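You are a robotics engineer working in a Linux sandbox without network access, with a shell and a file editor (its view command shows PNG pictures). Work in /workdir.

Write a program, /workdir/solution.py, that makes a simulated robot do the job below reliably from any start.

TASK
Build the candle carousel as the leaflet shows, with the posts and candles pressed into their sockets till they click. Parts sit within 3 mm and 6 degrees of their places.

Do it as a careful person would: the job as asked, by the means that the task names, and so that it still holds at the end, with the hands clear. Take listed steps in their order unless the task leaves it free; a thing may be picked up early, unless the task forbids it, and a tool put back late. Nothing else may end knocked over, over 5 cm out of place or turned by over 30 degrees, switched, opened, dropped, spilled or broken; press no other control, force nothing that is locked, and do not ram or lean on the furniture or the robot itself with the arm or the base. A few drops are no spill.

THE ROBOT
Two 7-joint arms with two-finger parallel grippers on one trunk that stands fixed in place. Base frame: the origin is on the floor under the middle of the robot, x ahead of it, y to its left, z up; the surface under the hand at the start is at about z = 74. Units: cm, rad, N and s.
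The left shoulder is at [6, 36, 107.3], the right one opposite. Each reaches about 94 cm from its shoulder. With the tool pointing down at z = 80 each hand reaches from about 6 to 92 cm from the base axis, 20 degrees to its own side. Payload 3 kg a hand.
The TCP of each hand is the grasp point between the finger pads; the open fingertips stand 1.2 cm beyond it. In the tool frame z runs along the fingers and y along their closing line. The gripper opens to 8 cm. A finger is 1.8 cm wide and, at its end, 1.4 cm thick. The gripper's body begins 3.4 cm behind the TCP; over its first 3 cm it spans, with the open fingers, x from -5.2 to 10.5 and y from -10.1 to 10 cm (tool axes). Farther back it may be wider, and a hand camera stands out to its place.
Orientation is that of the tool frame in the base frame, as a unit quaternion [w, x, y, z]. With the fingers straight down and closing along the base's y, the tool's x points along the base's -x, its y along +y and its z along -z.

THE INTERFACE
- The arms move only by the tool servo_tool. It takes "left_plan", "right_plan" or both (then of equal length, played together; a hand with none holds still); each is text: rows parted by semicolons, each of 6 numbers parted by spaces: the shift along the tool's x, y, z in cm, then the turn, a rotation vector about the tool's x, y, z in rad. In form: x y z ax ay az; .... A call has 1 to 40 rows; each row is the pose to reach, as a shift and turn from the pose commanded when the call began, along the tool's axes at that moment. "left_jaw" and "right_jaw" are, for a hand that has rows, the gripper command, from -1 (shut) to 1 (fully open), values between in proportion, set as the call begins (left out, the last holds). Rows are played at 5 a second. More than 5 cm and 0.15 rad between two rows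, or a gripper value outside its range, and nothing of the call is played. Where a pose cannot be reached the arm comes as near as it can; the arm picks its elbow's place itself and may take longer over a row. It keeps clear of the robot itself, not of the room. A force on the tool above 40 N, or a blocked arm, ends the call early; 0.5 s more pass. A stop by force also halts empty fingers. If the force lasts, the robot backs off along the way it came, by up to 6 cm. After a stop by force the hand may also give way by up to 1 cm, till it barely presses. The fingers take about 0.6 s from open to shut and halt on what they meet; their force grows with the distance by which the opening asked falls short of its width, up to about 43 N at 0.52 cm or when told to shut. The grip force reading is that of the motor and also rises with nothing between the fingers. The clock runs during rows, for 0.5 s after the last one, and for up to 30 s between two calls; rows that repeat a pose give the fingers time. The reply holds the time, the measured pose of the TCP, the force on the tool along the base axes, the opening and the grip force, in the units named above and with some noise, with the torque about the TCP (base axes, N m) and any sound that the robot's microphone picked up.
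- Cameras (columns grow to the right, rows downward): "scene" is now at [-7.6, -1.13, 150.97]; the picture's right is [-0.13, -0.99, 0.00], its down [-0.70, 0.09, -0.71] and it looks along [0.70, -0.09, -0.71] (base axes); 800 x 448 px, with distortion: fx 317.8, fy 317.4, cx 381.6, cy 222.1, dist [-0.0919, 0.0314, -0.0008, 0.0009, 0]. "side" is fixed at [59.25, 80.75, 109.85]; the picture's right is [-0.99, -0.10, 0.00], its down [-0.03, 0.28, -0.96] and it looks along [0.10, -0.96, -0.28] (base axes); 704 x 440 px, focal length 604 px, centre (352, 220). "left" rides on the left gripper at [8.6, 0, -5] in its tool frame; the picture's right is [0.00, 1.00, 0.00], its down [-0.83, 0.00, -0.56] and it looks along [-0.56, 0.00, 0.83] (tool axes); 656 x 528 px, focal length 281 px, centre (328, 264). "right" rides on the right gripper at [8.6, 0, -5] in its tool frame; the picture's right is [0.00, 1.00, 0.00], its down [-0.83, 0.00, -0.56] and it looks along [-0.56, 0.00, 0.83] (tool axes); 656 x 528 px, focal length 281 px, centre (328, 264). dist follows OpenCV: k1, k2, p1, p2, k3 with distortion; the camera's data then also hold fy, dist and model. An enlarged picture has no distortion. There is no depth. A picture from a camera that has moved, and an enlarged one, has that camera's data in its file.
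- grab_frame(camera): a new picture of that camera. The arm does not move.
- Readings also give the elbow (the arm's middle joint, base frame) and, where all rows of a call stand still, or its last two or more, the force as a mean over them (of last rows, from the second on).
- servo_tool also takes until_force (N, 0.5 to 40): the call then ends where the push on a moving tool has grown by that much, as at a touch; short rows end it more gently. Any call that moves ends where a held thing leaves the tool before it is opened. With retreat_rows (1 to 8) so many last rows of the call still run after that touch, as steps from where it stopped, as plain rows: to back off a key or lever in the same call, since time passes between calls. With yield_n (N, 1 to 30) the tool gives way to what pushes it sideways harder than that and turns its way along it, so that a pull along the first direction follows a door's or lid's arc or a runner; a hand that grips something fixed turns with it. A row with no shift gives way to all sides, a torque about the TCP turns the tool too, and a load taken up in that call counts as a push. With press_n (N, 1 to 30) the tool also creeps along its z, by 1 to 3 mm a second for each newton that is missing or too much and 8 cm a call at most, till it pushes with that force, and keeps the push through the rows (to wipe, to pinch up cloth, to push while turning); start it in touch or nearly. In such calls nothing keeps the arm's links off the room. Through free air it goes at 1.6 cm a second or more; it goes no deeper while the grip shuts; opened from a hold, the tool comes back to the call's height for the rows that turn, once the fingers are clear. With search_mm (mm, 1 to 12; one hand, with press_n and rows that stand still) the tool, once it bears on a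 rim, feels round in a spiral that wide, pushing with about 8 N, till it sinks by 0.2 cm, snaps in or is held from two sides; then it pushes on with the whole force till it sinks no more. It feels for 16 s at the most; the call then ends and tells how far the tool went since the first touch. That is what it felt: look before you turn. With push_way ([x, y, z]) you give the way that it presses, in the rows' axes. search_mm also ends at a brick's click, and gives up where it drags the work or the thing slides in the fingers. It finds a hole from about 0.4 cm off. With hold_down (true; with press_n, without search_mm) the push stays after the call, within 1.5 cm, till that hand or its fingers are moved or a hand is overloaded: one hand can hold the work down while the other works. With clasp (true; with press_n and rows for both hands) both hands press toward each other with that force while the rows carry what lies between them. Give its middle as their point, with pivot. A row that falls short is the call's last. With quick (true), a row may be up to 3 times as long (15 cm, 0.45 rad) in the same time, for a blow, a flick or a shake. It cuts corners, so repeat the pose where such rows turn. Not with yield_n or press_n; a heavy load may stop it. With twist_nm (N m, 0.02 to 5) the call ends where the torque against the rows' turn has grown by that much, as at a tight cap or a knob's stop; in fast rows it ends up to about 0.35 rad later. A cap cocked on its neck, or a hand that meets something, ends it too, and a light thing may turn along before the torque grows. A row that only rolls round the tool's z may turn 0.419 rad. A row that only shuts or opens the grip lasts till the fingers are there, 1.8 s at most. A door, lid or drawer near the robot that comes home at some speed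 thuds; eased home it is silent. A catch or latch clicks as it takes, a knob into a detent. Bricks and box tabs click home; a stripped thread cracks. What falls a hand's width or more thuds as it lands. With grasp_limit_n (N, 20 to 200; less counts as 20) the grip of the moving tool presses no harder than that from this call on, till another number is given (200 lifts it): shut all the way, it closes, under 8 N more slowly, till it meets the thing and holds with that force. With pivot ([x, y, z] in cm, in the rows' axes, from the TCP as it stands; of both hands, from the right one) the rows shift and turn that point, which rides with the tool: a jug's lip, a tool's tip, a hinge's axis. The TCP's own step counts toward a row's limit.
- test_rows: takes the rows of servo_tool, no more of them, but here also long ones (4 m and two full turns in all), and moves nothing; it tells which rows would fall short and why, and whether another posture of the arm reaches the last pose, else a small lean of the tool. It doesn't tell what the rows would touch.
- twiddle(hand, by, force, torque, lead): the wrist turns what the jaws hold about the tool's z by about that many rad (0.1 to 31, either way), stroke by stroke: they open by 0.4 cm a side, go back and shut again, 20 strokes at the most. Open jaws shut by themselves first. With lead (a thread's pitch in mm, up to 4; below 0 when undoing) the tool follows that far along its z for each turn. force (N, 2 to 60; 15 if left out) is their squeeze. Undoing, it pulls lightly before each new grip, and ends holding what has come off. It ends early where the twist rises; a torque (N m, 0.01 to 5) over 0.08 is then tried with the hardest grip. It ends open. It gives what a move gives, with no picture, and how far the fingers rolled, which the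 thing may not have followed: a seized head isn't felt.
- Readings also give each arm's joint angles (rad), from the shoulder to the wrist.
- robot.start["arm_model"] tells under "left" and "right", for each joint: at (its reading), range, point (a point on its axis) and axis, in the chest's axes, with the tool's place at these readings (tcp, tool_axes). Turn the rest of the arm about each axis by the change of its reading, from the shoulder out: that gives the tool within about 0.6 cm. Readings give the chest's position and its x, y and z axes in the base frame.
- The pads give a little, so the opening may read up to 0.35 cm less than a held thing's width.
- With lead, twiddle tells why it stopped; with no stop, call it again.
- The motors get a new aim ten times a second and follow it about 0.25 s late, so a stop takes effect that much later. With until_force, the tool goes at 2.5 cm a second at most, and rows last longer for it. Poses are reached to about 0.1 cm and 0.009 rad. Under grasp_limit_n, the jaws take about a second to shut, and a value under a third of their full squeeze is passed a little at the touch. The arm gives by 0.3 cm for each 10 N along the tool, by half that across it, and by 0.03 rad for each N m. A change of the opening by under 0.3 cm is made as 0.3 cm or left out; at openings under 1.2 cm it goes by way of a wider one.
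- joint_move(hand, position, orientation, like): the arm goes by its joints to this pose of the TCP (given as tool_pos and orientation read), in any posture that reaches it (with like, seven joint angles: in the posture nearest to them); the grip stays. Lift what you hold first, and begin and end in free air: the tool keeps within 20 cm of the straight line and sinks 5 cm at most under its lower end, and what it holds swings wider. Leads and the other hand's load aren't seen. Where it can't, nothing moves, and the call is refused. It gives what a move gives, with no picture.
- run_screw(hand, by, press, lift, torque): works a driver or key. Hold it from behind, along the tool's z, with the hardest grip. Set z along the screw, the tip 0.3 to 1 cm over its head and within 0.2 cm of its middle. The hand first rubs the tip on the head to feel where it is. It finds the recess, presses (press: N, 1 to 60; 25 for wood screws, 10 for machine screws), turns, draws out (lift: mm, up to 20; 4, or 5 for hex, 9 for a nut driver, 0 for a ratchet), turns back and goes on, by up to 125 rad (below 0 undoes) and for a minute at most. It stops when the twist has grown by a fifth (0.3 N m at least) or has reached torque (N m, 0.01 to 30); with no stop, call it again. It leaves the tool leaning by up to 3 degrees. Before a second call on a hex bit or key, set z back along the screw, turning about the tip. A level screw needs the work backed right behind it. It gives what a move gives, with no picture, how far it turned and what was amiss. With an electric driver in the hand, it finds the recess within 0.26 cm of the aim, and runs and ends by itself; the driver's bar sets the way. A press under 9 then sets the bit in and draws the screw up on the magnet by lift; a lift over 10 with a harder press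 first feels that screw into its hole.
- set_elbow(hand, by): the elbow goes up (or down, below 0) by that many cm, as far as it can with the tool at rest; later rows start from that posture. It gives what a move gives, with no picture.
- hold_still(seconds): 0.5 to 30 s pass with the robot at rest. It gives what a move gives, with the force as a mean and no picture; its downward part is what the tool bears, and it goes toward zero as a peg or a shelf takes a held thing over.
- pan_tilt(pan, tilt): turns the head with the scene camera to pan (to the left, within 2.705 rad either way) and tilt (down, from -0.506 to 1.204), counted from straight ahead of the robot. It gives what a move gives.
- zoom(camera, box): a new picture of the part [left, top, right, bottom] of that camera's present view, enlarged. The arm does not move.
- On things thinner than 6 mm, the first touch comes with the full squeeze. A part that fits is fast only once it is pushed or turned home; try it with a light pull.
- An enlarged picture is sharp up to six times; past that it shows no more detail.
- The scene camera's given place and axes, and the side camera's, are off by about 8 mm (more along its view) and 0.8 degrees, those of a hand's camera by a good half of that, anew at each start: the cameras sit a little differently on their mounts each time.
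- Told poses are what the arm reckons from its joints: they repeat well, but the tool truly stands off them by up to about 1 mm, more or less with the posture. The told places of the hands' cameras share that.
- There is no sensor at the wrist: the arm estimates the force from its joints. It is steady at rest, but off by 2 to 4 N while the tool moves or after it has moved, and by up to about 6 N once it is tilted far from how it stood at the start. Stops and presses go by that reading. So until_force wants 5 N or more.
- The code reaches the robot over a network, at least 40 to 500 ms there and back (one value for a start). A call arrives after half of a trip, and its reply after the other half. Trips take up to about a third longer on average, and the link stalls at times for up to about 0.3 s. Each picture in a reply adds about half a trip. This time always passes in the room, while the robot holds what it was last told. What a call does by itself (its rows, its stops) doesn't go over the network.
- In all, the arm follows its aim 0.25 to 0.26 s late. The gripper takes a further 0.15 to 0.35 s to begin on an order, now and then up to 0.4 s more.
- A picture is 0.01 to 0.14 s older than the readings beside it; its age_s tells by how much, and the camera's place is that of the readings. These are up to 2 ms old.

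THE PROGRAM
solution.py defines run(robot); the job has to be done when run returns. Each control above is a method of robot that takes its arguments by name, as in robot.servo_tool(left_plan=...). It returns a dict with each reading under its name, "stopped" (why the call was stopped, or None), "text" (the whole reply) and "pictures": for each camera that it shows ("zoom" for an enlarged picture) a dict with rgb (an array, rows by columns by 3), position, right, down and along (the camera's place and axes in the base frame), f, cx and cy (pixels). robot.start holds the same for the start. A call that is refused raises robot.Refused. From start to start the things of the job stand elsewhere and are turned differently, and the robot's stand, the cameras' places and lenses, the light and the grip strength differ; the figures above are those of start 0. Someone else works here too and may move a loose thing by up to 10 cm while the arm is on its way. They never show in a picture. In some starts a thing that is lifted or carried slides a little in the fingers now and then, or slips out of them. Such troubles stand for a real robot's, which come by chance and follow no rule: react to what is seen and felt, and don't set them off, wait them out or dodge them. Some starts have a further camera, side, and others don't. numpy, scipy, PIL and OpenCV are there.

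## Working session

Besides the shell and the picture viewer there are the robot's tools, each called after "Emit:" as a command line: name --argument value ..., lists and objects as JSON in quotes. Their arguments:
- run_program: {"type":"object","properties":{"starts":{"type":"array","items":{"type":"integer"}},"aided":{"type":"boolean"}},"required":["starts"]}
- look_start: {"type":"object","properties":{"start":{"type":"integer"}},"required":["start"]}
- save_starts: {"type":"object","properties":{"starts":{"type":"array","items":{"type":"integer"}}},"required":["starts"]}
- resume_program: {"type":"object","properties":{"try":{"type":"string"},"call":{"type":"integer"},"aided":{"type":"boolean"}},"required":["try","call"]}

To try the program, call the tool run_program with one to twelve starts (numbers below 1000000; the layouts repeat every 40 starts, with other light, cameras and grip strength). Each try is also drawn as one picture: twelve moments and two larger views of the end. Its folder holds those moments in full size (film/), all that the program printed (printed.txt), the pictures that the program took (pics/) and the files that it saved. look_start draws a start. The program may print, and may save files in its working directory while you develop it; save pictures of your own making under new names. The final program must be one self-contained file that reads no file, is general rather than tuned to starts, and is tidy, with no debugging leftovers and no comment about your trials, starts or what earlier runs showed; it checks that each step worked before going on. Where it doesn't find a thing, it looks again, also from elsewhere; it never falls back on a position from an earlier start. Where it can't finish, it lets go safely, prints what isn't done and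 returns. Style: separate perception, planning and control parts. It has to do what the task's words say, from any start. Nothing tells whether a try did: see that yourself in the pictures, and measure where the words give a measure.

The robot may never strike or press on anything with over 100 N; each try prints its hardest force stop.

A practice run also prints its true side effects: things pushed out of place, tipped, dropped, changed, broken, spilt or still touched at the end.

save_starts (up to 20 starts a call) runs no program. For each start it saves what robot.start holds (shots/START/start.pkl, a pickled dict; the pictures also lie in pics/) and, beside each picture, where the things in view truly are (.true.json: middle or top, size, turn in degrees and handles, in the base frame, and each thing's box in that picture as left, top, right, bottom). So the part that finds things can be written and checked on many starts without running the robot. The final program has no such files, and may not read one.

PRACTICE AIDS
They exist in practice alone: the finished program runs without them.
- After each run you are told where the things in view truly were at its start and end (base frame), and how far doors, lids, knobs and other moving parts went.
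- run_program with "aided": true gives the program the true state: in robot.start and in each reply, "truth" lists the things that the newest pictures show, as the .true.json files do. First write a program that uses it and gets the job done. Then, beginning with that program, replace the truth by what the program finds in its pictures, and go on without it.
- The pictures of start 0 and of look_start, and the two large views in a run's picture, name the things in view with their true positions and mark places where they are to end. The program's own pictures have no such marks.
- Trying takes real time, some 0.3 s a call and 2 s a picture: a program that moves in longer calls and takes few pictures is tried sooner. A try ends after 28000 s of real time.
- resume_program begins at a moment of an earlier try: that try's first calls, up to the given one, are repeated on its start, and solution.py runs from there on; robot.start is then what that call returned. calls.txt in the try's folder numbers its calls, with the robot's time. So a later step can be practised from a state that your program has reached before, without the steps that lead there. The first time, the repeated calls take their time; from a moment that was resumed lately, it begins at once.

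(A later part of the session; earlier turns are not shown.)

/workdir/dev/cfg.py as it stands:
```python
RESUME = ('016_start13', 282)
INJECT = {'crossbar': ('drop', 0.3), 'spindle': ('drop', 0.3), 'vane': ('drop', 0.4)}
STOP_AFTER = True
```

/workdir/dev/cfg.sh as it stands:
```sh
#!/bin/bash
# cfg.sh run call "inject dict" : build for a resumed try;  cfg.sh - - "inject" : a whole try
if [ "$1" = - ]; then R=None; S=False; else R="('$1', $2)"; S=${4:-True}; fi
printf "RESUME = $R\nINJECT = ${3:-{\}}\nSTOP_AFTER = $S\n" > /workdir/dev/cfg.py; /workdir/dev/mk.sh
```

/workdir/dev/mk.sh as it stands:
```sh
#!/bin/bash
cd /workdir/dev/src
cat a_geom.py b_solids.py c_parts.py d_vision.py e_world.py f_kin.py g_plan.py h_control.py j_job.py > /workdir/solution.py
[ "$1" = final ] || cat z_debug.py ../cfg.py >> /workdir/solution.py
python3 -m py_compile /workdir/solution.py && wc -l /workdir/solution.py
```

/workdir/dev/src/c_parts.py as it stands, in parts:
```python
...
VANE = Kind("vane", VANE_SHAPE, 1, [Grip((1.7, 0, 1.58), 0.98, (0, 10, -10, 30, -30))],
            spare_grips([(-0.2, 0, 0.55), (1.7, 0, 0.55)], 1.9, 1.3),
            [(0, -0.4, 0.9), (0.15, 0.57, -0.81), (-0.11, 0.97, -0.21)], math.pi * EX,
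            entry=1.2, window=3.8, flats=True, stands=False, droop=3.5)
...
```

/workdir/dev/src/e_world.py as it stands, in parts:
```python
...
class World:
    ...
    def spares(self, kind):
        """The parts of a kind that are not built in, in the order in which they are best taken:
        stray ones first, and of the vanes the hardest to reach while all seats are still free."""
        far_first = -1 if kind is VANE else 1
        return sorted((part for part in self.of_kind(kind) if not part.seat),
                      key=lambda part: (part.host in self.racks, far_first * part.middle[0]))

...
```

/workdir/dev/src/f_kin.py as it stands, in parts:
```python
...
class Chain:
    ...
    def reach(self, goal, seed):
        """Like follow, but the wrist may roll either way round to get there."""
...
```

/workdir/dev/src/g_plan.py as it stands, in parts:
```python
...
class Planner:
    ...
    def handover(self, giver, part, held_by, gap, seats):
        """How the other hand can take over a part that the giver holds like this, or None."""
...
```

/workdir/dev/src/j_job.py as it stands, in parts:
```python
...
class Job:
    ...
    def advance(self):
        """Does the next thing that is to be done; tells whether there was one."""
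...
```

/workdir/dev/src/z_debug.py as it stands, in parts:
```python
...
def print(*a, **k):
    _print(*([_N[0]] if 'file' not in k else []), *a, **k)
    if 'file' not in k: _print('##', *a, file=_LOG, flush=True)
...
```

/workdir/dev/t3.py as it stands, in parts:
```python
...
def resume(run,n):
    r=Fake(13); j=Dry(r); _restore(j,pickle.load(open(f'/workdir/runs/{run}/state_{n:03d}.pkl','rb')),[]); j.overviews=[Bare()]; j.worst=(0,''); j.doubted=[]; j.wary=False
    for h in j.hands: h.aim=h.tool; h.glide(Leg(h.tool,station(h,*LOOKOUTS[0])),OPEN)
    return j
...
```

```bash
cd /workdir/dev/src; cat j_job.py
```

```text
# ======================================================================================
# The job
# ======================================================================================

# Where the left hand looks from: position, heading and tilt. The right hand mirrors it.
SURVEY = [((64, 20, 108), 0, 0), ((67, 4, 100), -10, 22), ((62, 12, 102), -20, -22),
          ((67, 16, 102), 70, 0), ((68, 10, 102), -90, 0), ((59, 8, 102), -160, 0)]
LOOKOUTS = [((63, 18, 106), -12, 0), ((68, 19, 106), -75, 0), ((64, 30, 104), 30, 0),
            ((72, 19, 106), -130, 0)]
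INSPECTION = ((62, 26, 98), -80, 18)
REST = ((60, 46, 104), 0, 0)
PATIENCE = 8            # how many setbacks in a row the job puts up with
MOST_STEPS = 150
SETBACKS = (Trouble, ValueError, cv2.error)    # a fit to a picture that shows too little may fail


def station(hand, position, heading, tilt):
    x, y, z = position
    return pose((x, hand.sign * y, z), tool_axes(hand.sign * heading * DEG, tilt * DEG))


class Job:
    def __init__(self, robot):
        link = Link(robot)
        self.hands = left, right = Hand(link, "left"), Hand(link, "right")
        left.other, right.other = right, left
        self.world = World()
        self.planner = Planner(self.world, self.hands)
        self.overviews = []
        self.seats = []         # where the part in the fingers may go
        self.doubted = []       # parts that are not where the world has them
        self.setbacks = 0       # since a part was last put in its place
        self.wary = False       # whether things may have changed unseen
        self.inspected = False

    # ---- getting about

    def space(self, hand):
        other = hand.other
        carried = self.world.family(hand.load) if hand.load else []
        return Space(hand.chain, self.world.things(*carried),
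                     Space.balls(other.chain, other.tool, other.joints))

    def route(self, hand, goal, gap, margin=1.5):
        load = apply(inv(hand.hold), hand.load.shape.cloud) if hand.load else None
        return plan_route(self.space(hand), hand.tool, hand.joints, goal, max(gap or 0, hand.gap),
                          load, margin)

    def travel(self, hand, goal, gap=None, make_way=True):
        """Takes the tool to a pose through free air, and sets the fingers on the way."""
        legs = self.route(hand, goal, gap)
        if legs is None and make_way:
            self.rest(hand.other)
            legs = self.route(hand, goal, gap)
        if legs is None:
            legs = self.route(hand, goal, gap, margin=0.7)
        if legs is None:
            self.rest(hand)
            legs = self.route(hand, goal, gap, margin=0.7)
        if legs is None:
            raise Trouble(f"there is no free way for the {hand.side} arm")
        hand.follow(legs, gap)

    def rest(self, hand):
        """Takes a hand aside, where it is in nothing's way."""
        goal = station(hand, *REST)
        if Leg(hand.tool, goal).length > 1:
            hand.follow(self.route(hand, goal, None) or self.route(hand, goal, None, 0.7) or [])

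    def rest_both(self):
        """Takes both hands aside; either of them may have to wait for the other."""
        for hand in 2 * self.hands:
            self.rest(hand)

    def watch(self, hand, keys, worker_at):
        """Brings a hand's camera to where it sees the key points when the other hand works there
        with its tool at this pose; tells whether it found such a place."""
        worker, space = hand.other, self.space(hand)
        joints = worker.chain.reach(worker_at, worker.joints)
        if joints is not None:
            balls = Space.balls(worker.chain, worker_at, joints)
            space.other_arm = np.vstack([space.other_arm, balls])
        blockers = [*self.world.things(worker.load), Thing(hand_shape(2.0), worker_at)]
        for tool in viewpoints(hand, space, keys.mean(0), keys, blockers,
                               (worker_at @ worker.mount)[:3, 3], self.planner.blur):
            if math.dist(tool[:3, 3], hand.tool[:3, 3]) < 4 and hand.gap > OPEN - 0.5:
                return True
            legs = self.route(hand, tool, OPEN)
            if legs:
                hand.follow(legs, OPEN)
                return True
        return False

    def back_off(self):
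        """Gets the hands away from whatever they were doing."""
        for hand in sorted(self.hands, key=lambda hand: bool(hand.load)):
            if hand.load and hand.load.kind is BASE:
                hand.release()
            if min(self.space(hand).hand_room(hand.tool, hand.gap) - 1,
                   over_table(hand.tool, hand.gap)) < 2.5 or hand.load:
                way = -hand.tool[:3, 2] if tilt_of(hand.tool) > 35 * DEG and not hand.load else EZ
                hand.shift(5 * way, 15, row=1.0)
        for hand in self.hands:
            if hand.load:
                self.rest(hand)

    # ---- looking

    def survey(self):
        """Finds the kit, and from the same pictures how each camera sits on its hand."""
        def go(hand, goal):
            roll = (hand.chain.reach(goal, hand.joints) - hand.joints)[Chain.ROLL]
            hand.glide(Leg(hand.tool, goal, abs(roll) > math.pi), OPEN)

        for hand in self.hands:
            go(hand, station(hand, *REST))
        views_by_hand, aside = [], 3 * self.setbacks * np.array([0, 1, 0.5]) % 7
        for hand in self.hands:
            views = []
            for position, heading, tilt in SURVEY:
                go(hand, station(hand, position + aside, heading, tilt))
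                if not views:
                    hand.white = table_colour(hand.picture())
                views.append(hand.picture())
            views_by_hand.append(views)
            go(hand, station(hand, *REST))
        world, fixes, missing = read_table(views_by_hand)
        if missing:
            raise Trouble("not found: " + ", ".join(missing))
        self.world = self.planner.world = world
        for hand, fix in zip(self.hands, fixes):
            hand.fix = hand.fix @ fix
        self.overviews = [views[0] for views in views_by_hand]

    def take_stock(self):
        """Gets the hands clear, checks the loose parts, and looks for those that have gone."""
        world = self.world
        self.back_off()
        eyes = [hand for hand in self.hands if not hand.load]
        for number, lookout in enumerate(LOOKOUTS):
            for hand in sorted(eyes, key=lambda hand: hand.sign * hand.tool[1, 3]):
                self.travel(hand, station(hand, *lookout), OPEN)
            views = [hand.picture() for hand in eyes]
            if number == 0:
                self.overviews = views
                self.doubted += [part for part in world.parts if part.stands_free
                                 and part not in self.doubted
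                                 and world.fit_loose(views, part) < SEEN]
            sought = [part for part in self.doubted if len(eyes) == 2 or part.kind is BASE]
            for part in list(sought):
                if self.search(eyes, views, part):
                    sought.remove(part)
                    self.doubted.remove(part)
            if not sought:
                self.wary = False
                return
        raise Trouble("not found: " + ", ".join(part.kind.name for part in sought))

    def search(self, eyes, views, part):
        """Looks closely at the likeliest places of a part; tells whether it is at one of them."""
        world, before, fits = self.world, part.at, []
        guesses = [(world.fit_in_place, at) for at in world.homes(part)]
        guesses += [(world.fit_anywhere, before)] * bool(part.host)
        guesses += [(world.fit_resting, at) for at in likely_places(world, views, part)]
        for fit, at in guesses:
            world.move(part, at)
            close = [eye.picture(part.cloud, 3.0) for eye in eyes]
            fits.append((fit(world.anchor(close, *world.family(part)), part), part.at))
            if fits[-1][0] > WELL_SEEN:
                break
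        found, at = max(fits, key=lambda fit: fit[0], default=(0, before))
        world.move(part, at if found > SEEN + 0.1 else before)
        if found > SEEN + 0.1:
            world.lodge(part)
        return found > SEEN + 0.1

    def refresh(self, hand, part):
        """Measures a part anew with the hand that is about to take it; tells how far it was off."""
        world, before = self.world, part.middle
        view = hand.picture(part.cloud, 1.5)
        if (world.fit_in_place if part.host else world.fit_loose)([view], part) < SEEN:
            raise Lost(part, "is not where it was")
        return math.dist(before, part.middle)

    def measure_hold(self, hand, eyes, fit):
        """Measures how the part sits in a hand; tells how far it has spun about its own z."""
        part, before = hand.load, Thing(hand.load.shape, hand.load.at)
        if fit([eye.picture(part.cloud, 2.5) for eye in eyes], part) < SEEN:
            part.at = before.at
            raise Trouble(f"the {part.kind.name} is not seen well in the fingers")
        hand.hold = inv(part.at) @ hand.tool
        if cKDTree(before.cloud).query(part.cloud)[0].max() > 0.8:
            raise Askew(f"the {part.kind.name} has shifted in the fingers")
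        return yaw_of(inv(before.at) @ part.at)

    def check_base(self, hand, seat):
        """Makes sure that the carousel still stands where it stood."""
        base = self.world.of_kind(BASE)[0]
        view = hand.picture(np.vstack([base.cloud, seat.at[:3, 3]]), 1.5)
        if self.world.fit_loose([view], base) < SEEN:
            raise Lost(base, "is not where it was")

    def check_seated(self, hand, part):
        """Makes sure that a part that was let go of sits in its seat."""
        seat, kind, world = part.seat, part.kind, self.world
        views = [eye.picture(part.cloud, 1.5) for eye in (hand, hand.other)]
        fits = []
        for at in (seat.nearest(part.at) @ kind.droop, part.at):
            world.move(part, at)
            play = world.freedom(part, (0.15, 0.15, 0.3, 0.03, 0.03, 0.08))
            fits.append((world.fit_at_seat(views, part, play, seat), part.at))
            if fits[-1][0] > 0.8:
                break
        found, at = max(fits, key=lambda fit: fit[0])
        sits = found > SEEN and seat.holds(at)
        world.move(part, seat.nearest(at) if part.clicked and not sits else at)
        if not (part.clicked if kind.clicks else sits):
            part.seat = None
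            raise Lost(part, "does not sit right")

    def inspect(self):
        """Looks the finished carousel over from both sides, and doubts the parts that it misses."""
        world, views = self.world, []
        cloud = np.vstack([part.cloud[::10] for part in world.parts])
        for hand in self.hands:
            self.travel(hand, station(hand, *INSPECTION), OPEN)
        for hand in self.hands:
            views.append(hand.picture(cloud))
        world.anchor(views)
        for part in world.parts:
            if part.seat and not part.clicked and not world.shows(views, part):
                part.seat = None
                self.doubted.append(part)
        self.inspected = True

    # ---- handling

    def take_hold(self, picking):
        hand, part = picking.hand, picking.part
        self.travel(hand, shifted(picking.tool, 6 * EZ), picking.grip.opening)
        if self.refresh(hand, part) > 1.0:
            raise Trouble(f"the {part.kind.name} has been moved")
        hand.glide(Leg(hand.tool, shifted(picking.tool, 5 * EZ)))
        if hand.feel(picking.tool, 8) > 0.3 or not hand.grasp(picking.grip):
            raise Lost(part, "could not be taken")
        hand.carry(part, picking.grip, picking.hold)

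    def pick(self, picking, seats):
        """Grasps a part that is bound for one of the seats, and lifts it clear of its host."""
        hand, part, self.seats = picking.hand, picking.part, seats
        self.take_hold(picking)
        lift, way, start = 1.3, EZ, hand.aim
        if part.host and lean_of(part.at) < 15 * DEG:
            lift += max(0, part.host.cloud[:, 2].max() - part.cloud[:, 2].min())
            way = part.at[:3, 2]
        host, part.host, part.pressed = part.host, None, False
        if hand.shift(lift * way, 15) > 0.5:
            hand.feel(start, 7)
            part.host = host
            self.withdraw(hand)
            raise Lost(part, "does not come free")

    def withdraw(self, hand):
        hand.release()
        hand.glide(Leg(hand.tool, shifted(hand.tool, 6 * EZ)))
        hand.raise_elbow()

    def set_down(self, hand, tool):
        """Puts the part in the fingers on the table, which it touches at this pose of the tool."""
        part = hand.load
        self.travel(hand, shifted(tool, 3 * EZ))
        hand.shift(-4.5 * EZ, 7, row=0.25)
        self.withdraw(hand)
        self.world.move(part, shifted(part.at, (TABLE - part.cloud[:, 2].min()) * EZ))
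        self.world.lodge(part)
        self.refresh(hand, part)

    def lay_down(self, hand):
        """Gets rid of the part in the fingers, however it is held."""
        part, tool = hand.load, station(hand, *REST)
        upright = tilt_of(hand.hold) < 40 * DEG
        axis = (tool @ inv(hand.hold))[:3, :3] @ (EZ if upright else part.kind.long_axis)
        tool = turned(tool, swing(axis, EZ if upright else axis * (1, 1, 0)), tool[:3, 3])
        load = apply(inv(hand.hold), part.shape.cloud)
        tool = shifted(tool, -over_table(tool, hand.gap, load) * EZ)
        offset = tool[:3, 3] - apply(tool, load).mean(0)
        for seat in free_spots(self.world, part, [], self.overviews):
            tool[:2, 3] = (apply(seat.at, part.shape.middle) + offset)[:2]
            if stance_cost(self.planner.space(hand, part), hand.joints, tool, OPEN / 2, 6) < 9:
                return self.set_down(hand, tool)
        raise Trouble(f"there is no room to put the {part.kind.name} down")

    def let_go(self, hand):
        """Lowers the part in the fingers beside the work till it touches, and opens them."""
        self.rest(hand)
        hand.shift((TABLE - hand.load.cloud[:, 2].min() - 1) * EZ, 7)
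        self.withdraw(hand)

    def hand_over(self, giver, taking):
        """Passes the part in the giver's fingers to the other hand."""
        taker, part, grip = giver.other, giver.load, taking.grip
        self.travel(giver, taking.meeting @ giver.hold)
        self.travel(taker, drawn_back(taking.tool, PARTING), grip.opening, make_way=False)
        for fit, distance in ((self.world.fit_anywhere, 5), (self.world.fit_closely, 2.5)):
            spin = self.measure_hold(giver, (taker, giver), fit)
            if not part.kind.flats:
                taking.hold = flat(0, 0, 0, -spin) @ taking.hold
            taker.feel(drawn_back(taking.tool, distance), 8, row=1.0)
        if taker.feel(taking.tool, 8) > 0.3 or not taker.grasp(grip):
            taker.feel(drawn_back(taker.aim, PARTING), 15, row=1.0)
            raise Trouble(f"the {part.kind.name} could not be taken over")
        giver.release()
        taker.carry(part, grip, taking.hold)
        giver.feel(drawn_back(giver.aim, PARTING), 15, row=1.0)
        self.rest(giver)

    # ---- building

    def bring_base(self):
        """Slides the base to where both arms reach all of its sockets. If a part is in the way,
        picks up that one instead."""
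        world = self.world
        base = world.of_kind(BASE)[0]
        site, in_the_way = plan_site(world, base)
        if in_the_way:
            part = in_the_way[0]
            return self.fetch([part], free_spots(world, part, sweep(base, site), self.overviews))
        picking = plan_slide(self.hands, world, base, site)
        if not picking:
            raise Trouble("neither hand reaches the base")
        hand = picking.hand
        self.take_hold(picking)
        hand.play(Leg(hand.tool, site @ picking.hold).poses(0.8, 0.05))
        self.withdraw(hand)
        self.refresh(hand, base)

    def fetch(self, parts, seats):
        """Picks up the first of these parts that can be brought to one of the seats."""
        for part in parts:
            entered = [seat for seat in seats if seat.guides and seat.is_entered(part.at)]
            if entered:
                return self.push_home(part, entered[0])
            picking = self.planner.picking(part, seats) or self.planner.rescue(part, seats)
            if picking:
                if picking.placing:
                    self.attend(picking.hand, picking.placing)
                return self.pick(picking, seats)
        raise Trouble(f"neither hand can take the {parts[0].kind.name} to its place")

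    def attend(self, hand, placing):
        """Brings the other hand to where it sees this one put a part into its seat."""
        seat = placing.seat
        if not seat.guides:
            return
        rise = (seat.kind.entry + HOVER) * EZ
        task = key_points(seat.kind, shifted(placing.goal, rise)), shifted(placing.tool, rise)
        if not self.watch(hand.other, *task):
            self.rest_both()
            if not self.watch(hand.other, *task):
                raise Trouble(f"the {hand.other.side} hand finds no place to look from")

    def forward(self, hand):
        """Takes the part in the fingers one step on: into its seat if it is held in a way that
        allows it, else into the other hand, else back onto the table."""
        part, planner, gap = hand.load, self.planner, hand.grip.opening
        placing = planner.placing(hand, part, hand.hold, gap, self.seats)
        if placing and placing.seat.guides:
            self.deliver(hand, placing)
        elif placing:
            self.set_down(hand, placing.tool)
        elif taking := planner.handover(hand, part, hand.hold, gap, self.seats):
            self.hand_over(hand, taking)
        else:
            self.lay_down(hand)

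    def deliver(self, hand, placing):
        """Puts the part in the fingers into a seat."""
        part, seat, watcher = hand.load, placing.seat, hand.other
        self.attend(hand, placing)
        self.check_base(watcher, seat)
        lookout = watcher.tool
        self.travel(hand, shifted(seat.nearest(placing.goal) @ hand.hold,
                                  (part.kind.entry + HOVER + 2) * EZ))
        if Leg(lookout, watcher.tool).length > 1:
            self.attend(hand, placing)
        held = functools.partial(self.world.fit_held, tool=hand.tool)
        self.measure_hold(hand, (hand, watcher), held)
        self.line_up(hand, seat)
        hand.shift((0.3 - HOVER) * EZ, 7)
        hand.centre((seat.at @ flat(0, 0, part.kind.entry))[:3, 3])
        self.insert(hand, seat)

    def push_home(self, part, seat):
        """Takes hold of a part that has entered its seat but does not sit right, and pushes it."""
        picking = self.planner.picking(part, [seat])
        if not picking:
            raise Trouble(f"neither hand reaches the {part.kind.name}")
        self.attend(picking.hand, picking.placing)
        self.take_hold(picking)
        self.seats = [seat]
        self.insert(picking.hand, seat)

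    def line_up(self, hand, seat):
        """Brings the part in the fingers right over its seat, by the pictures of both hands."""
        part, kind, close = hand.load, hand.load.kind, False
        for _ in range(5):
            goal = seat.nearest(part.at) @ flat(0, 0, kind.entry + HOVER)
            if hand.feel(goal @ hand.hold, 7) > 0.3:
                hand.shift(0.7 * EZ, 15)
            elif close:
                return
            target = key_points(kind, part.at).mean(0)
            views = [eye.picture(target, kind.window) for eye in (hand, hand.other)]
            in_fingers = Freedom((0.3, 0.06, 0.3, 0.012, 0.05, 0.02), (part, hand.tool))
            if self.world.fit_at_seat(views, part, in_fingers, seat) < SEEN:
                raise Trouble(f"the {kind.name} or its place is not seen")
            hand.hold = inv(part.at) @ hand.tool
            side, height, lean, turn = seat.error(part.at)
            close = (side < 0.2 and abs(height - kind.entry - HOVER) < 0.35
                     and math.hypot(lean, turn) < 0.03)
        raise Trouble(f"the {kind.name} does not come over its place")

    def lower(self, hand, seat, height, row):
        """Tells whether the part in the fingers went down to about this height above its seat."""
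        part, down = hand.load, -seat.at[:3, 2]
        for force, stuck in ((7, False), (12, False), (7, True)):
            if stuck:
                hand.wiggle(down)
            hand.shift((seat.error(part.at)[1] - height + force / 14) * down, force, row)
            if seat.error(part.at)[1] < height + part.kind.proud:
                return True
        return False

    def insert(self, hand, seat):
        """Lowers the part into its seat, presses it till it clicks if it has to, and lets go."""
        part, kind, down, clicks = hand.load, hand.load.kind, -seat.at[:3, 2], hand.link.clicks
        marks = [(kind.entry - 1.2, 0.15), (2.6, 0.5)] if kind is SPINDLE else []
        marks = [mark for mark in marks if mark[0] < seat.error(part.at)[1]] + [(0, 0.15)]
        if all(self.lower(hand, seat, *mark) for mark in marks):
            for force in (26, 34) if kind.clicks else ():
                if hand.link.clicks == clicks:
                    hand.press(down, force)
        elif not kind.clicks or hand.link.clicks == clicks:
            hand.shift(-(kind.entry + HOVER - seat.error(part.at)[1]) * down, 15)
            raise Trouble(f"the {kind.name} does not go in")
        # One that takes a second full press without a sound or a move was home already.
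        part.clicked = kind.clicks and (hand.link.clicks > clicks or part.pressed)
        part.host, part.seat, part.pressed = seat.host, seat, True
        self.withdraw(hand)
        self.check_seated(hand, part)
        self.setbacks = self.planner.whim = 0

    def advance(self):
        """Does the next thing that is to be done; tells whether there was one."""
        world = self.world
        holder = next((hand for hand in self.hands if hand.load), None)
        if not world.parts:
            self.survey()
        elif self.wary or self.doubted and not holder:
            self.take_stock()
        elif holder:
            self.forward(holder)
        elif not well_placed(world.of_kind(BASE)[0]) and not any(p.clicked for p in world.parts):
            self.bring_base()
        elif world.open_stages():
            seats = world.open_stages()[0]
            self.fetch(world.spares(seats[0].kind), seats)
        elif not self.inspected:
            self.inspect()
        else:
            return False
        return True

    def build(self):
        """Works through the leaflet; after any trouble it looks again before it goes on."""
        for _ in range(MOST_STEPS):
            try:
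                if self.setbacks > PATIENCE or not self.advance():
                    break
            except SETBACKS as trouble:
                print(trouble)
                self.wary = not isinstance(trouble, Askew)
                if isinstance(trouble, Lost) and trouble.part not in self.doubted:
                    self.doubted.append(trouble.part)
                self.planner.whim = 0.7 * max(0, self.setbacks - 1)
                self.setbacks += 1
        self.finish()

    def finish(self):
        """Puts down what the hands still hold, takes them aside, and tells what is not done."""
        for hand in self.hands:
            for step in (self.lay_down, self.let_go):
                with contextlib.suppress(*SETBACKS):
                    if hand.load:
                        step(hand)
        for step in (self.back_off, self.rest_both):
            with contextlib.suppress(*SETBACKS):
                step()
        left = [f"{len(seats)} x {seats[0].kind.name}" for seats in self.world.open_stages()]
        if not self.world.stages:
            print("Not done: the kit was not found, and nothing is built.")
        else:
            print("Not done: " + ", ".join(left) if left else "The carousel is built.")


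def run(robot):
    Job(robot).build()
```

```bash
cd /workdir; ls runs; cat dev/st.sh dev/br.sh; dev/st.sh 016_start13; dev/cfg.sh 016_start13 329 "{'vane':('drop',0.5)}"
```

```text
001_start0
003_start0
004_start0
005_start0
006_start0
006_start1
006_start2
006_start3
006_start4
006_start5
007_start0
008_start0
009_start0
010_start0
010_start1
011_start0
011_start1
012_start0
013_start0
013_start1
014_start10
014_start2
014_start3
014_start4
014_start5
014_start6
014_start8
014_start9
015_start10
015_start11
016_start12
016_start13
016_start14
016_start15
016_start16
016_start17
017_start13
018_start13
#!/bin/bash
# the saved states of a run, each with the kind that is taken next
awk '/STATE/{s=$2} /FIT refresh/{if(s!=""){gsub(/[^a-z]/,"",$3); printf "%s:%s ",s,$3; s=""}}' /workdir/runs/$1/log.txt; echo
#!/bin/bash
# br.sh run from to : a brief log between two calls (of a run of fits only the best is shown)
python3 - "$@" <<'P'
import sys,re,os
run,a,b=sys.argv[1],int(sys.argv[2]),int(sys.argv[3]); n=0; best=None; W=int(os.environ.get('W',150))
L=open(f'/workdir/runs/{run}/log.txt').read().split('\n')
for i,l in enumerate(L+['0 t=']):
    m=re.match(r'(\d+) t=',l)
    if 'TRUE' in l or 'STATE' in l: continue
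    if 'FIT' in l:
        if a<=n<=b and 'FIT take_stock' not in l and 'check_base' not in l:
            s=float(re.search(r"', ([\d.]+)",l).group(1)); t=re.sub(r' moves .*','',l).strip()+(' |'+re.sub(r' \[[\d., ]+\]$','',L[i+1].strip()[4:]) if 'TRUE' in L[i+1] else '')
            if not best or s>=best[0]: best=(s,t)
        continue
    if best: print('  ',re.sub(r"[(),'\[\]]",'',best[1])[:W]); best=None
    if m: n=int(m.group(1))
    if a<=n<=b and 'zoom' not in l and 'grab_' not in l:
        for x,y in ((r'the force on the tool changed.*','…'),(r' q=.*',''),(r' t=[0-9.]+',''),('servo ',''),(r'\{[^}]*\} ',''),('^ +',' '),(r' n=\d+ +',' '),(r' F=\[.*?\]','' if not os.environ.get('F') else r'\g<0>'),(', ',' ')): l=re.sub(x,y,l)
        print(l[:W])
P
30:crossbar 44:base 54:turntable 75:tree 100:tree 123:post 152:post 178:candle 204:candle 232:candle 257:candle 282:crossbar 304:spindle 329:vane 351:vane 376:vane 398:vane 421:vane 445:vane 
2612 /workdir/solution.py
```

Emit:
resume_program --try "016_start13" --call 329 --aided true

```text
start 13: the program ran to its end; ended at 875 s after 74 calls; force stops 0; side effects: none; picture: runs/019_start13/film.png
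truly, at the start (base frame, cm): carousel base middle [78.2, -7.9, 75.8], turned -83.0 degrees; carousel turntable middle [64.2, 17.4, 75.5], turned -71.0 degrees; wooden fir tree middle [74.5, 24.5, 77.1], turned 87.0 degrees; wooden fir tree middle [75.4, 11.9, 77.1], turned 121.0 degrees; carousel crossbar middle [61.8, -5.4, 74.6], turned -97.0 degrees; fan spindle middle [89.1, 12.4, 84.3], turned -90.0 degrees; fan vane middle [64.0, -38.1, 77.7], turned -90.0 degrees; fan vane middle [68.4, -28.8, 77.7], turned 90.0 degrees; fan vane middle [72.8, -38.1, 77.7], turned -90.0 degrees; fan vane middle [77.2, -28.8, 77.7], turned 90.0 degrees; fan vane middle [81.6, -38.1, 77.7], turned -90.0 degrees; fan vane middle [86.0, -28.8, 77.7], turned 90.0 degrees; carousel post middle [89.0, 24.7, 82.4], turned 90.0 degrees; carousel post middle [89.0, 19.3, 82.4], turned 90.0 degrees; small taper candle middle [70.2, 32.0, 78.3], turned 90.0 degrees; small taper candle middle [75.7, 32.0, 78.3], turned 90.0 degrees
truly, at the end (base frame, cm): carousel base middle [65.3, -2.1, 75.8], turned -35.0 degrees; carousel turntable middle [65.3, -2.1, 78.0], turned -35.0 degrees; wooden fir tree middle [63.1, -5.1, 80.3], turned -95.0 degrees; wooden fir tree middle [67.4, 0.9, 80.3], turned 58.0 degrees; carousel crossbar middle [65.4, -2.1, 90.1], turned 145.0 degrees; fan spindle middle [65.4, -2.1, 87.4], turned -95.0 degrees; fan vane middle [64.0, -38.1, 77.7], turned -90.0 degrees; fan vane middle [68.4, -28.8, 77.7], turned 90.0 degrees; fan vane middle [72.8, -38.1, 77.7], turned -90.0 degrees; fan vane middle [77.2, -28.8, 77.7], turned 90.0 degrees; fan vane middle [81.6, -38.1, 77.7], turned -90.0 degrees; fan vane middle [64.9, -45.6, 74.9], turned 10.0 degrees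; carousel post middle [59.1, 2.3, 83.6], turned 70.0 degrees; carousel post middle [71.6, -6.4, 83.6], turned 86.0 degrees; small taper candle middle [65.4, 6.8, 79.5], turned 40.0 degrees; small taper candle middle [57.0, -5.2, 79.5], turned 101.0 degrees
342 INJECT drop vane [ 79.1 -13.7  99. ] gap 0.0
342 the vane slipped out of the fingers
364 there is no free way for the right arm
367 there is no room to put the vane down
373 there is no free way for the right arm
378 there is no free way for the right arm
383 there is no free way for the right arm
388 there is no free way for the right arm
393 there is no free way for the right arm
398 there is no free way for the right arm
403 Not done: 6 x vane
403 calls 403 real 177 cpu 71
```

```bash
cd /workdir; dev/br.sh 019_start13 329 403
```

```text
330 left watch<attend<fetch p=[65.43 -2.13 109.28] gap=2.91
331 left watch<attend<fetch p=[60.82 22.79 109.11] gap=8.0
332 right travel<take_hold<pick p=[86.04 -31.8 85.04] gap=2.53
   FIT refresh vane 0.9 86.07 -28.88 77.6 89.9 3.7 | vane 86.0 -28.8 77.7 90.0 4
334 right take_hold<pick<fetch p=[86.09 -31.68 84.18] gap=2.53
335 right take_hold<pick<fetch p=[86.05 -31.7 79.09] gap=2.53
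336 right set_gap<grasp<take_hold p=[85.98 -31.71 79.1] gap=0.93
337 right pick<fetch p=[86.05 -31.59 81.52] gap=0.93
339 right travel<deliver<forward p=[86.06 -31.55 100.44] gap=0.93
340 right travel<deliver<forward p=[77.58 -16.1 100.39] gap=0.93
341 right set_gap<travel<deliver p=[77.57 -16.1 100.4] gap=2.62
 TEXT ['heard: thud'] STOP None
342 right set_gap<travel<deliver p=[77.57 -16.1 100.4] gap=0.0
## INJECT drop vane [ 79.1 -13.7  99. ] gap 0.0
## the vane slipped out of the fingers
343 right back_off<take_stock p=[77.55 -16.02 105.43] gap=0.0
344 right travel<take_stock p=[63.02 -17.96 106.04] gap=7.97
345 left travel<take_stock p=[63.02 18.0 105.97] gap=8.0
   FIT fit_closely vane 0.69 80.08 -13.96 74.81 3.0 157.9 | vane 79.3 -13.8 74.9 2.0 163
   FIT fit_resting vane 0.63 80.09 -13.89 74.94 2.0 156.0 | vane 79.3 -13.8 74.9 2.0 163
   FIT fit_closely vane 0.68 79.99 -13.91 74.86 3.9 157.7 | vane 79.3 -13.8 74.9 2.0 163
   FIT fit_resting vane 0.63 80.09 -13.89 74.94 1.9 156.0 | vane 79.3 -13.8 74.9 2.0 163
356 left rest<travel<take_hold p=[59.94 45.99 103.95] gap=8.0
357 right travel<take_hold<pick p=[69.18 -16.07 105.98] gap=7.97
358 right travel<take_hold<pick p=[75.5 -14.2 102.5] gap=3.36
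359 right travel<take_hold<pick p=[75.5 -14.27 81.5] gap=3.36
   FIT refresh vane 0.76 79.49 -13.91 74.75 3.3 157.9 | vane 79.3 -13.8 74.9 2.0 163
361 right take_hold<pick<fetch p=[74.87 -14.2 80.46] gap=3.36
362 right take_hold<pick<fetch p=[74.92 -14.24 75.47] gap=3.36
363 right set_gap<grasp<take_hold p=[74.91 -14.24 75.47] gap=0.93
364 right pick<fetch p=[74.85 -14.19 76.74] gap=0.93
## there is no free way for the right arm
365 right back_off<take_stock p=[74.88 -14.19 81.73] gap=0.93
366 left travel<take_stock p=[62.92 17.95 105.95] gap=8.0
## there is no room to put the vane down
368 right back_off<take_stock p=[74.86 -14.23 86.69] gap=0.93
369 right rest<back_off<take_stock p=[74.81 -14.14 104.0] gap=0.93
370 right rest<back_off<take_stock p=[59.96 -45.96 104.08] gap=0.93
371 left travel<take_stock p=[62.93 18.0 105.96] gap=8.0
373 left rest<travel<set_down p=[60.0 46.06 103.9] gap=8.0
## there is no free way for the right arm
374 right back_off<take_stock p=[59.9 -45.95 109.09] gap=0.93
375 right rest<back_off<take_stock p=[60.02 -45.96 104.06] gap=0.93
376 left travel<take_stock p=[62.96 17.95 105.93] gap=8.0
378 left rest<travel<set_down p=[59.98 46.05 103.95] gap=8.0
## there is no free way for the right arm
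379 right back_off<take_stock p=[59.95 -45.93 109.01] gap=0.9
380 right rest<back_off<take_stock p=[60.02 -46.0 103.98] gap=0.9
381 left travel<take_stock p=[62.97 17.95 106.05] gap=8.0
383 left rest<travel<set_down p=[60.01 46.02 103.95] gap=8.0
## there is no free way for the right arm
384 right back_off<take_stock p=[60.02 -46.0 108.92] gap=0.9
385 right rest<back_off<take_stock p=[59.98 -46.0 104.06] gap=0.9
386 left travel<take_stock p=[62.99 17.95 105.96] gap=8.0
388 left rest<travel<set_down p=[59.99 46.07 103.95] gap=8.0
## there is no free way for the right arm
389 right back_off<take_stock p=[59.98 -45.95 109.02] gap=0.9
390 right rest<back_off<take_stock p=[59.99 -45.97 104.07] gap=0.9
391 left travel<take_stock p=[63.08 17.94 105.9] gap=8.0
393 left rest<travel<set_down p=[60.06 46.06 103.96] gap=8.0
## there is no free way for the right arm
394 right back_off<take_stock p=[60.0 -45.98 109.01] gap=0.9
395 right rest<back_off<take_stock p=[60.04 -45.95 104.03] gap=0.9
396 left travel<take_stock p=[63.05 17.95 105.99] gap=8.0
398 left rest<travel<set_down p=[60.08 46.05 103.94] gap=8.0
## there is no free way for the right arm
399 right let_go<finish p=[60.07 -46.01 84.01] gap=0.9
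400 right let_go<finish p=[60.04 -46.0 75.58] gap=0.9
 TEXT ["stopped in row 19 (right hand): …
401 right set_gap<release<withdraw p=[60.04 -46.0 75.58] gap=3.42
402 right withdraw<let_go<finish p=[60.02 -46.02 81.51] gap=3.42
403 right rest<rest_both<finish p=[59.99 -46.11 104.0] gap=3.42
## Not done: 6 x vane
## calls 403 real 177 cpu 71
```

View /workdir/runs/019_start13/film.png

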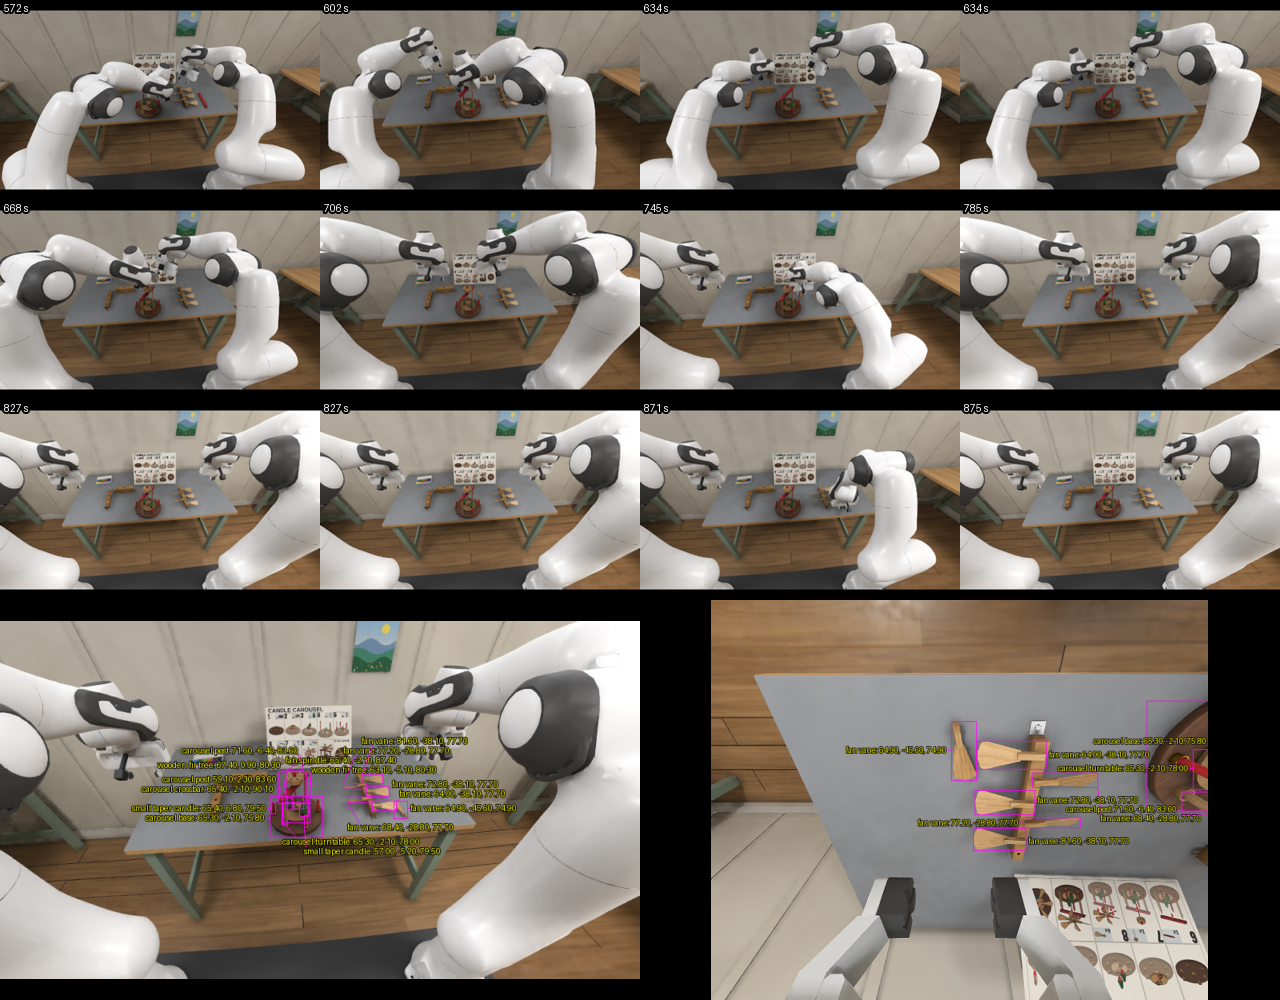

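```bash
cd /workdir; cat dev/t3.py dev/off.py dev/fake.py dev/ed.py; grep -n "^36[4-9] \|^37[0-3] " runs/019_start13/log.txt | cut -c1-260; ls runs/019_start13 | head -50
```

```text
"""Plans the next fetch from a saved state, with the kinematic stand-in."""
exec(open('/workdir/dev/fake.py').read().split("if __name__")[0])
src=open('/workdir/dev/src/z_debug.py').read(); exec(src[src.index('def _restore'):src.index('_adv = ')])
def resume(run,n):
    r=Fake(13); j=Dry(r); _restore(j,pickle.load(open(f'/workdir/runs/{run}/state_{n:03d}.pkl','rb')),[]); j.overviews=[Bare()]; j.worst=(0,''); j.doubted=[]; j.wary=False
    for h in j.hands: h.aim=h.tool; h.glide(Leg(h.tool,station(h,*LOOKOUTS[0])),OPEN)
    return j
if __name__=='__main__':
    VERB=True; j=resume(sys.argv[1],int(sys.argv[2]))
    for i in range(int(sys.argv[3])): j.advance()
import sys,pickle,glob,time,json
for _f in ('a_geom','b_solids','c_parts','d_vision','e_world','f_kin','g_plan','h_control','j_job'): exec(compile(open(f'/workdir/dev/src/{_f}.py').read(),_f+'.py','exec'))
np.set_printoptions(suppress=True,precision=2,linewidth=200)
KINDS={k.name:k for k in(BASE,TURNTABLE,TREE,POST,CANDLE,CROSSBAR,SPINDLE,VANE)}
def draw(v,things,blockers=(),sc=1,label=''):
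    im=cv2.resize(np.clip(v.rgb,0,255).astype(np.uint8)[...,::-1].copy(),None,fx=sc,fy=sc,interpolation=cv2.INTER_CUBIC if sc>=1 else cv2.INTER_AREA)
    for t in things:
        e,o=visible_edges(v,t,[*things,*blockers],most=3000)
        for (x,y),k in zip(v.project(e.point)[0],o): cv2.circle(im,(int(((x+.5)*sc-.5)*16),int(((y+.5)*sc-.5)*16)),12,(255,255,0) if k else (255,0,0),-1,cv2.LINE_AA,4)
    cv2.putText(im,label,(4,14),0,.5,(0,255,255),1)
    return im
def sheet(ims,out='/workdir/view/a.png',nc=3):
    h=max(i.shape[0] for i in ims); w=max(i.shape[1] for i in ims); nc=min(nc,len(ims))
    M=np.zeros((h*((len(ims)+nc-1)//nc),w*nc,3),np.uint8)
    for k,i in enumerate(ims): M[k//nc*h:k//nc*h+i.shape[0],k%nc*w:k%nc*w+i.shape[1]]=i
    cv2.imwrite(out,M)
def loadfit(run,n):
    d=pickle.load(open(f'/workdir/runs/{run}/fit_{n:03d}.pkl','rb')); w=World(); al=[]
    for i,(name,at,host) in enumerate(d['world']):
        t=Thing(min(RACKS,key=lambda r:abs(r.shape.bounds[1,0]-(8.5 if at[0,3]>85 else 13 if at[1,3]<0 else 10.5))).shape,at) if name=='rack' else Part(KINDS[name],at); al.append(t); (w.racks if name=='rack' else w.parts).append(t)
    for t,(name,at,host) in zip(al,d['world']):
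        if host is not None: t.host=al[host]
    V=[]
    for x in d['views']:
        v=View(x['picture'],white=x['white'],blockers=[Thing(hand_shape(round(g,1),camera=bool(i)),at) for i,(at,g) in enumerate(zip(x['hands'],x['gaps']))]); v.at=x['at']; V.append(v)
    return w,V,[al[i] for i in d['things']],d
def loadsurvey(run):
    out=[]
    if run.startswith('006'):
        d=pickle.load(open(f'/workdir/runs/{run}/survey.pkl','rb')); return [[View(p,white=table_colour(View(q[0]))) for p in q] for q in(d[:6],d[6:])]
    for side in('left','right'):
        fs=[f for f in sorted(glob.glob(f'/workdir/runs/{run}/pics/*_{side}.png')) if '/000_' not in f][:7]
        P=[dict(json.load(open(f[:-3]+'json')),rgb=cv2.imread(f)[...,::-1]) for f in fs]
        w=table_colour(View(P[0])); out.append([View(p,white=w) for p in P[1:]])
    return out
"""Dry run of the planning with a kinematic stand-in for the robot; perception is skipped."""
exec(open('/workdir/dev/off.py').read())
class Fake:
    class Refused(Exception): pass
    def __init__(s,n):
        s.start=pickle.load(open(f'/workdir/shots/{n}/start.pkl','rb')); s.r=dict(s.start); s.n=0; s.rows=0
        chest=pose(s.start["chest position"],np.array(s.start["chest axes"]).T)
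        s.ch={h:Chain(s.start['arm_model'][h],chest) for h in('left','right')}; s.q={h:np.array(s.start[h+'_joint angles']) for h in s.ch}
        s.T={h:s.ch[h].forward(s.q[h])[0] for h in s.ch}; s.upd(); s.start=dict(s.r); s.minslack=9; s.maxsw=0
    def upd(s):
        for h in s.ch:
            x,y,z,w=Rotation.from_matrix(s.T[h][:3,:3]).as_quat(); s.r[h+'_tool_pos']=s.T[h][:3,3].copy(); s.r[h+'_orientation']=[w,x,y,z]; s.r[h+'_joint angles']=s.q[h].copy()
    def servo_tool(s,**a):
        s.n+=1
        for h in s.ch:
            if h+'_plan' in a:
                T0=s.T[h]; prev=T0
                for row in a[h+'_plan'].split(';'):
                    v=np.array(row.split(),float); T=T0@pose(v[:3],rot(v[3:])); s.rows+=1
                    assert math.dist(T[:3,3],prev[:3,3])<5 and np.linalg.norm(rotvec(T@inv(prev)))<.15; prev=T
                    q=s.ch[h].follow(T,s.q[h]); sl=s.ch[h].slack(q); s.minslack=min(s.minslack,sl)
                    if sl<0: print('   !! limit',h,T[:3,3],q); break
                    s.q[h]=q; s.T[h]=T; s.maxsw=max(s.maxsw,abs(q[2]))
                if h+'_jaw' in a: s.r[h+'_finger_gap']=(a[h+'_jaw']+1)*4 or s.width
        s.upd(); return dict(s.r,stopped=None,text='click')
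    def set_elbow(s,hand,by):
        q=s.q[hand].copy()
        for i in range(30):
            q[2]*=.85; q=s.ch[hand].follow(s.T[hand],q)
        s.q[hand]=q; s.upd(); return dict(s.r,stopped=None,text='')
    width=0
def truthworld(n):
    T=[]
    for f in glob.glob(f'/workdir/shots/{n}/pics/*.true.json'):
        for t in json.load(open(f))['things']:
            if not any(x['name']==t['name'] and x['centre']==t['centre'] for x in T): T.append(t)
    w=World()
    for k in(BASE,TURNTABLE,CROSSBAR,TREE):
        w.parts+=[Part(k,flat(*t['centre'][:2],TABLE,t['yaw']*DEG)) for t in T if k.name in t['name']]
    for r,at in zip(RACKS,(flat(89,18.5,74,math.pi/2),flat(75,-33.5,74),flat(78.5,32,74))):
        b=Thing(r.shape,at); w.racks.append(b); w.parts+=[Part(k,at@s,b) for k,s in r.slots]
    return w
class Bare:
    def project(s,p): return p,None
    def like(s,p,c,b): return (p[:,0]>53.8)*1.
hd=lambda T:round(yaw_of(T@inv(pose(rotation=tool_axes(0))))/DEG)
class Dry(Job):
    def survey(s):
        s.world=s.planner.world=truthworld(s.n); s.overviews=[Bare()]; s.world.stages=leaflet(s.world)
        for h in s.hands: h.glide(Leg(h.tool,station(h,*REST)),OPEN)
    def refresh(s,hand,part): return 0
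    def take_stock(s): raise RuntimeError('trouble')
    def check_base(s,*a): pass
    def measure_hold(s,*a): return 0
    def line_up(s,hand,seat): hand.feel(seat.nearest(hand.load.at)@flat(0,0,seat.kind.entry+HOVER)@hand.hold,7)
    def lower(s,hand,seat,h,row): hand.shift((h-seat.error(hand.load.at)[1])*EZ,7); hand.link.clicks+=1; return True
    def check_seated(s,*a): pass
    def inspect(s):
        for h in s.hands: s.travel(h,station(h,*INSPECTION),OPEN)
        s.inspected=True
    def take_hold(s,t):
        s.hands[0].link.robot.width=t.grip.width-.1
        if VERB: print(' ',t.part.kind.name,t.hand.side,'cost %.2f'%t.cost,'pick',t.tool[:3,3],hd(t.tool),'tilt',round(tilt_of(t.tool)/DEG),'roll',round(t.roll/DEG),*(('place',t.placing.tool[:3,3],hd(t.placing.tool)) if t.placing else ()),'%.1fs'%(time.time()-s.t0))
        s.worst=max(s.worst,(round(float(t.cost),2),t.part.kind.name)); Job.take_hold(s,t)
    def hand_over(s,g,t):
        s.hands[0].link.robot.width=t.grip.width-.1
        if VERB: print('    handover cost %.2f'%t.cost,'giver',(t.meeting@g.hold)[:3,3],(t.meeting@g.hold)[:3,2],'taker',(t.meeting@t.hold)[:3,2],'pitch',round(tilt_of(t.hold)/DEG),'%.1fs'%(time.time()-s.t0))
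        Job.hand_over(s,g,t)
    t0=time.time()
if __name__=='__main__':
    import traceback
    VERB=len(sys.argv)==2
    for n in map(int,sys.argv[1:]):
        r=Fake(n); j=Dry(r); j.n=n; j.worst=(0,''); t0=time.time()
        try: j.build()
        except RuntimeError: pass
        print(n,'calls',r.n,'rows',r.rows,'minslack %.2f'%r.minslack,'swivel %.2f'%r.maxsw,'worst',j.worst,'site',j.world.parts[0].at[:2,3],'%.0fs'%(time.time()-t0))
def sub(f,a,b):
    p='/workdir/dev/src/'+f; s=open(p).read(); assert s.count(a)==1,(f,a,s.count(a)); open(p,'w').write(s.replace(a,b))
def between(f,a,z,b):
    """replace from a up to (not including) z"""
    p='/workdir/dev/src/'+f; s=open(p).read(); assert s.count(a)==1,(f,a,s.count(a)); i=s.index(a); j=s.index(z,i+1); open(p,'w').write(s[:i]+b+s[j:])
133:364 t=751.3 servo right pick<fetch n=3 {'until_force': 15} p=[74.85, -14.19, 76.74] F=[-0.8, -1.9, -0.4] gap=0.93 q=[ 0.4  1.2 -0.2  1.   0.2  1.3  0.2]
135:365 t=757.9 servo right back_off<take_stock n=5 {'until_force': 15} p=[74.88, -14.19, 81.73] F=[0.6, 1.4, -0.1] gap=0.93 q=[ 0.4  1.1 -0.2  1.   0.2  1.3  0.2]
136:366 t=760.9 servo left travel<take_stock n=10 {'left_jaw': 1.0} p=[62.92, 17.95, 105.95] F=[0.8, 0.7, -1.0] gap=8.0 q=[ 0.2  0.2  0.2  1.9 -0.   1.1  0.1]
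137:367 t=None grab_ left take_stock
141:368 t=764.4 servo right back_off<take_stock n=5 {'until_force': 15} p=[74.86, -14.23, 86.69] F=[0.3, -1.6, 0.7] gap=0.93 q=[ 0.4  1.  -0.2  1.1  0.2  1.4  0.2]
142:369 t=766.4 servo right rest<back_off<take_stock n=6  p=[74.81, -14.14, 104.0] F=[-0.7, -0.6, 1.4] gap=0.93 q=[ 0.4  0.9 -0.2  0.7  0.2  1.8  0.2]
143:370 t=769.6 servo right rest<back_off<take_stock n=12  p=[59.96, -45.96, 104.08] F=[-0.8, 1.3, 2.4] gap=0.93 q=[ 0.2  0.  -0.4  2.1  0.   1.  -0.2]
144:371 t=770.5 servo left travel<take_stock n=1 {'left_jaw': 1.0} p=[62.93, 18.0, 105.96] F=[-1.1, -0.3, 0.6] gap=8.0 q=[ 0.2  0.2  0.2  1.9 -0.   1.1  0.1]
145:372 t=None grab_ left take_stock
148:373 t=774.8 servo left rest<travel<set_down n=10  p=[60.0, 46.06, 103.9] F=[-0.9, -1.1, -0.9] gap=8.0 q=[-0.1  0.  -0.1  2.1  0.   1.  -0.2]
calls.txt
film
film.png
fit_333.jpg
fit_333.pkl
fit_338.jpg
fit_338.pkl
fit_347.jpg
fit_347.pkl
fit_349.jpg
fit_349.pkl
fit_351.jpg
fit_351.pkl
fit_353.jpg
fit_353.pkl
fit_355.jpg
fit_355.pkl
fit_360.jpg
fit_360.pkl
fit_367.jpg
fit_367.pkl
fit_372.jpg
fit_372.pkl
fit_377.jpg
fit_377.pkl
fit_382.jpg
fit_382.pkl
fit_387.jpg
fit_387.pkl
fit_392.jpg
fit_392.pkl
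fit_397.jpg
fit_397.pkl
log.txt
over.pkl
pics
printed.txt
solution.py
start.pkl
state_329.pkl
state_342.pkl
state_355.pkl
```

```bash
cd /workdir/dev; cat > t4.py <<'E'
exec(open('/workdir/dev/t3.py').read().split("if __name__")[0])
VERB=True
j=resume('019_start13',355)
w=j.world
v=w.spares(VANE)[0]; print(v.at)
import traceback
for i in range(5):
    try: j.advance()
    except Trouble as e:
        print('TROUBLE',e); traceback.print_exc(limit=-3); break
h=j.hands[1]; print(h.tool,h.joints,h.hold)
t=j.planner.handover(h,h.load,h.hold,h.grip.opening,j.seats)
if t:
    g=t.meeting@h.hold; print(g,h.chain.reach(g,h.joints),h.chain.reach(g,h.chain.ready),t.hold)
E
python3 t4.py
```

```text
Traceback (most recent call last):
  File "/workdir/dev/t4.py", line 1, in <module>
    exec(open('/workdir/dev/t3.py').read().split("if __name__")[0])
    ~~~~^^^^^^^^^^^^^^^^^^^^^^^^^^^^^^^^^^^^^^^^^^^^^^^^^^^^^^^^^^^
  File "<string>", line 2
    exec(open('/workdir/dev/fake.py').read().split("
                                                   ^
SyntaxError: unterminated string literal (detected at line 2)
```

```bash
cd /workdir/dev; sed -i '1s/.*/exec(open("\/workdir\/dev\/t3.py").read().split("\\nif __name__")[0])/' t4.py; python3 t4.py
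```

```text
[[  1.     0.03   0.02  75.48]
 [  0.03  -0.93  -0.38 -14.  ]
 [  0.     0.38  -0.93  75.05]
 [  0.     0.     0.     1.  ]]
  vane right cost 22.98 pick [ 75.47 -14.21  75.48] 2 tilt 15 roll 0 0.6s
  vane right cost 22.92 pick [ 75.46 -14.    75.48] 0 tilt 15 roll 0 3.5s
  vane right cost 22.92 pick [ 75.46 -14.    75.48] 0 tilt 15 roll 0 4.3s
[[ -0.97   0.    -0.26  75.46]
 [  0.     1.    -0.   -14.  ]
 [  0.26  -0.    -0.97  76.78]
 [  0.     0.     0.     1.  ]] [ 0.22  1.18  0.13  0.94 -0.05  1.28  0.3 ] [[-0.97  0.   -0.26 -0.02]
 [ 0.1  -0.93 -0.36  0.3 ]
 [-0.24 -0.38  0.9  -0.18]
 [ 0.    0.    0.    1.  ]]
```

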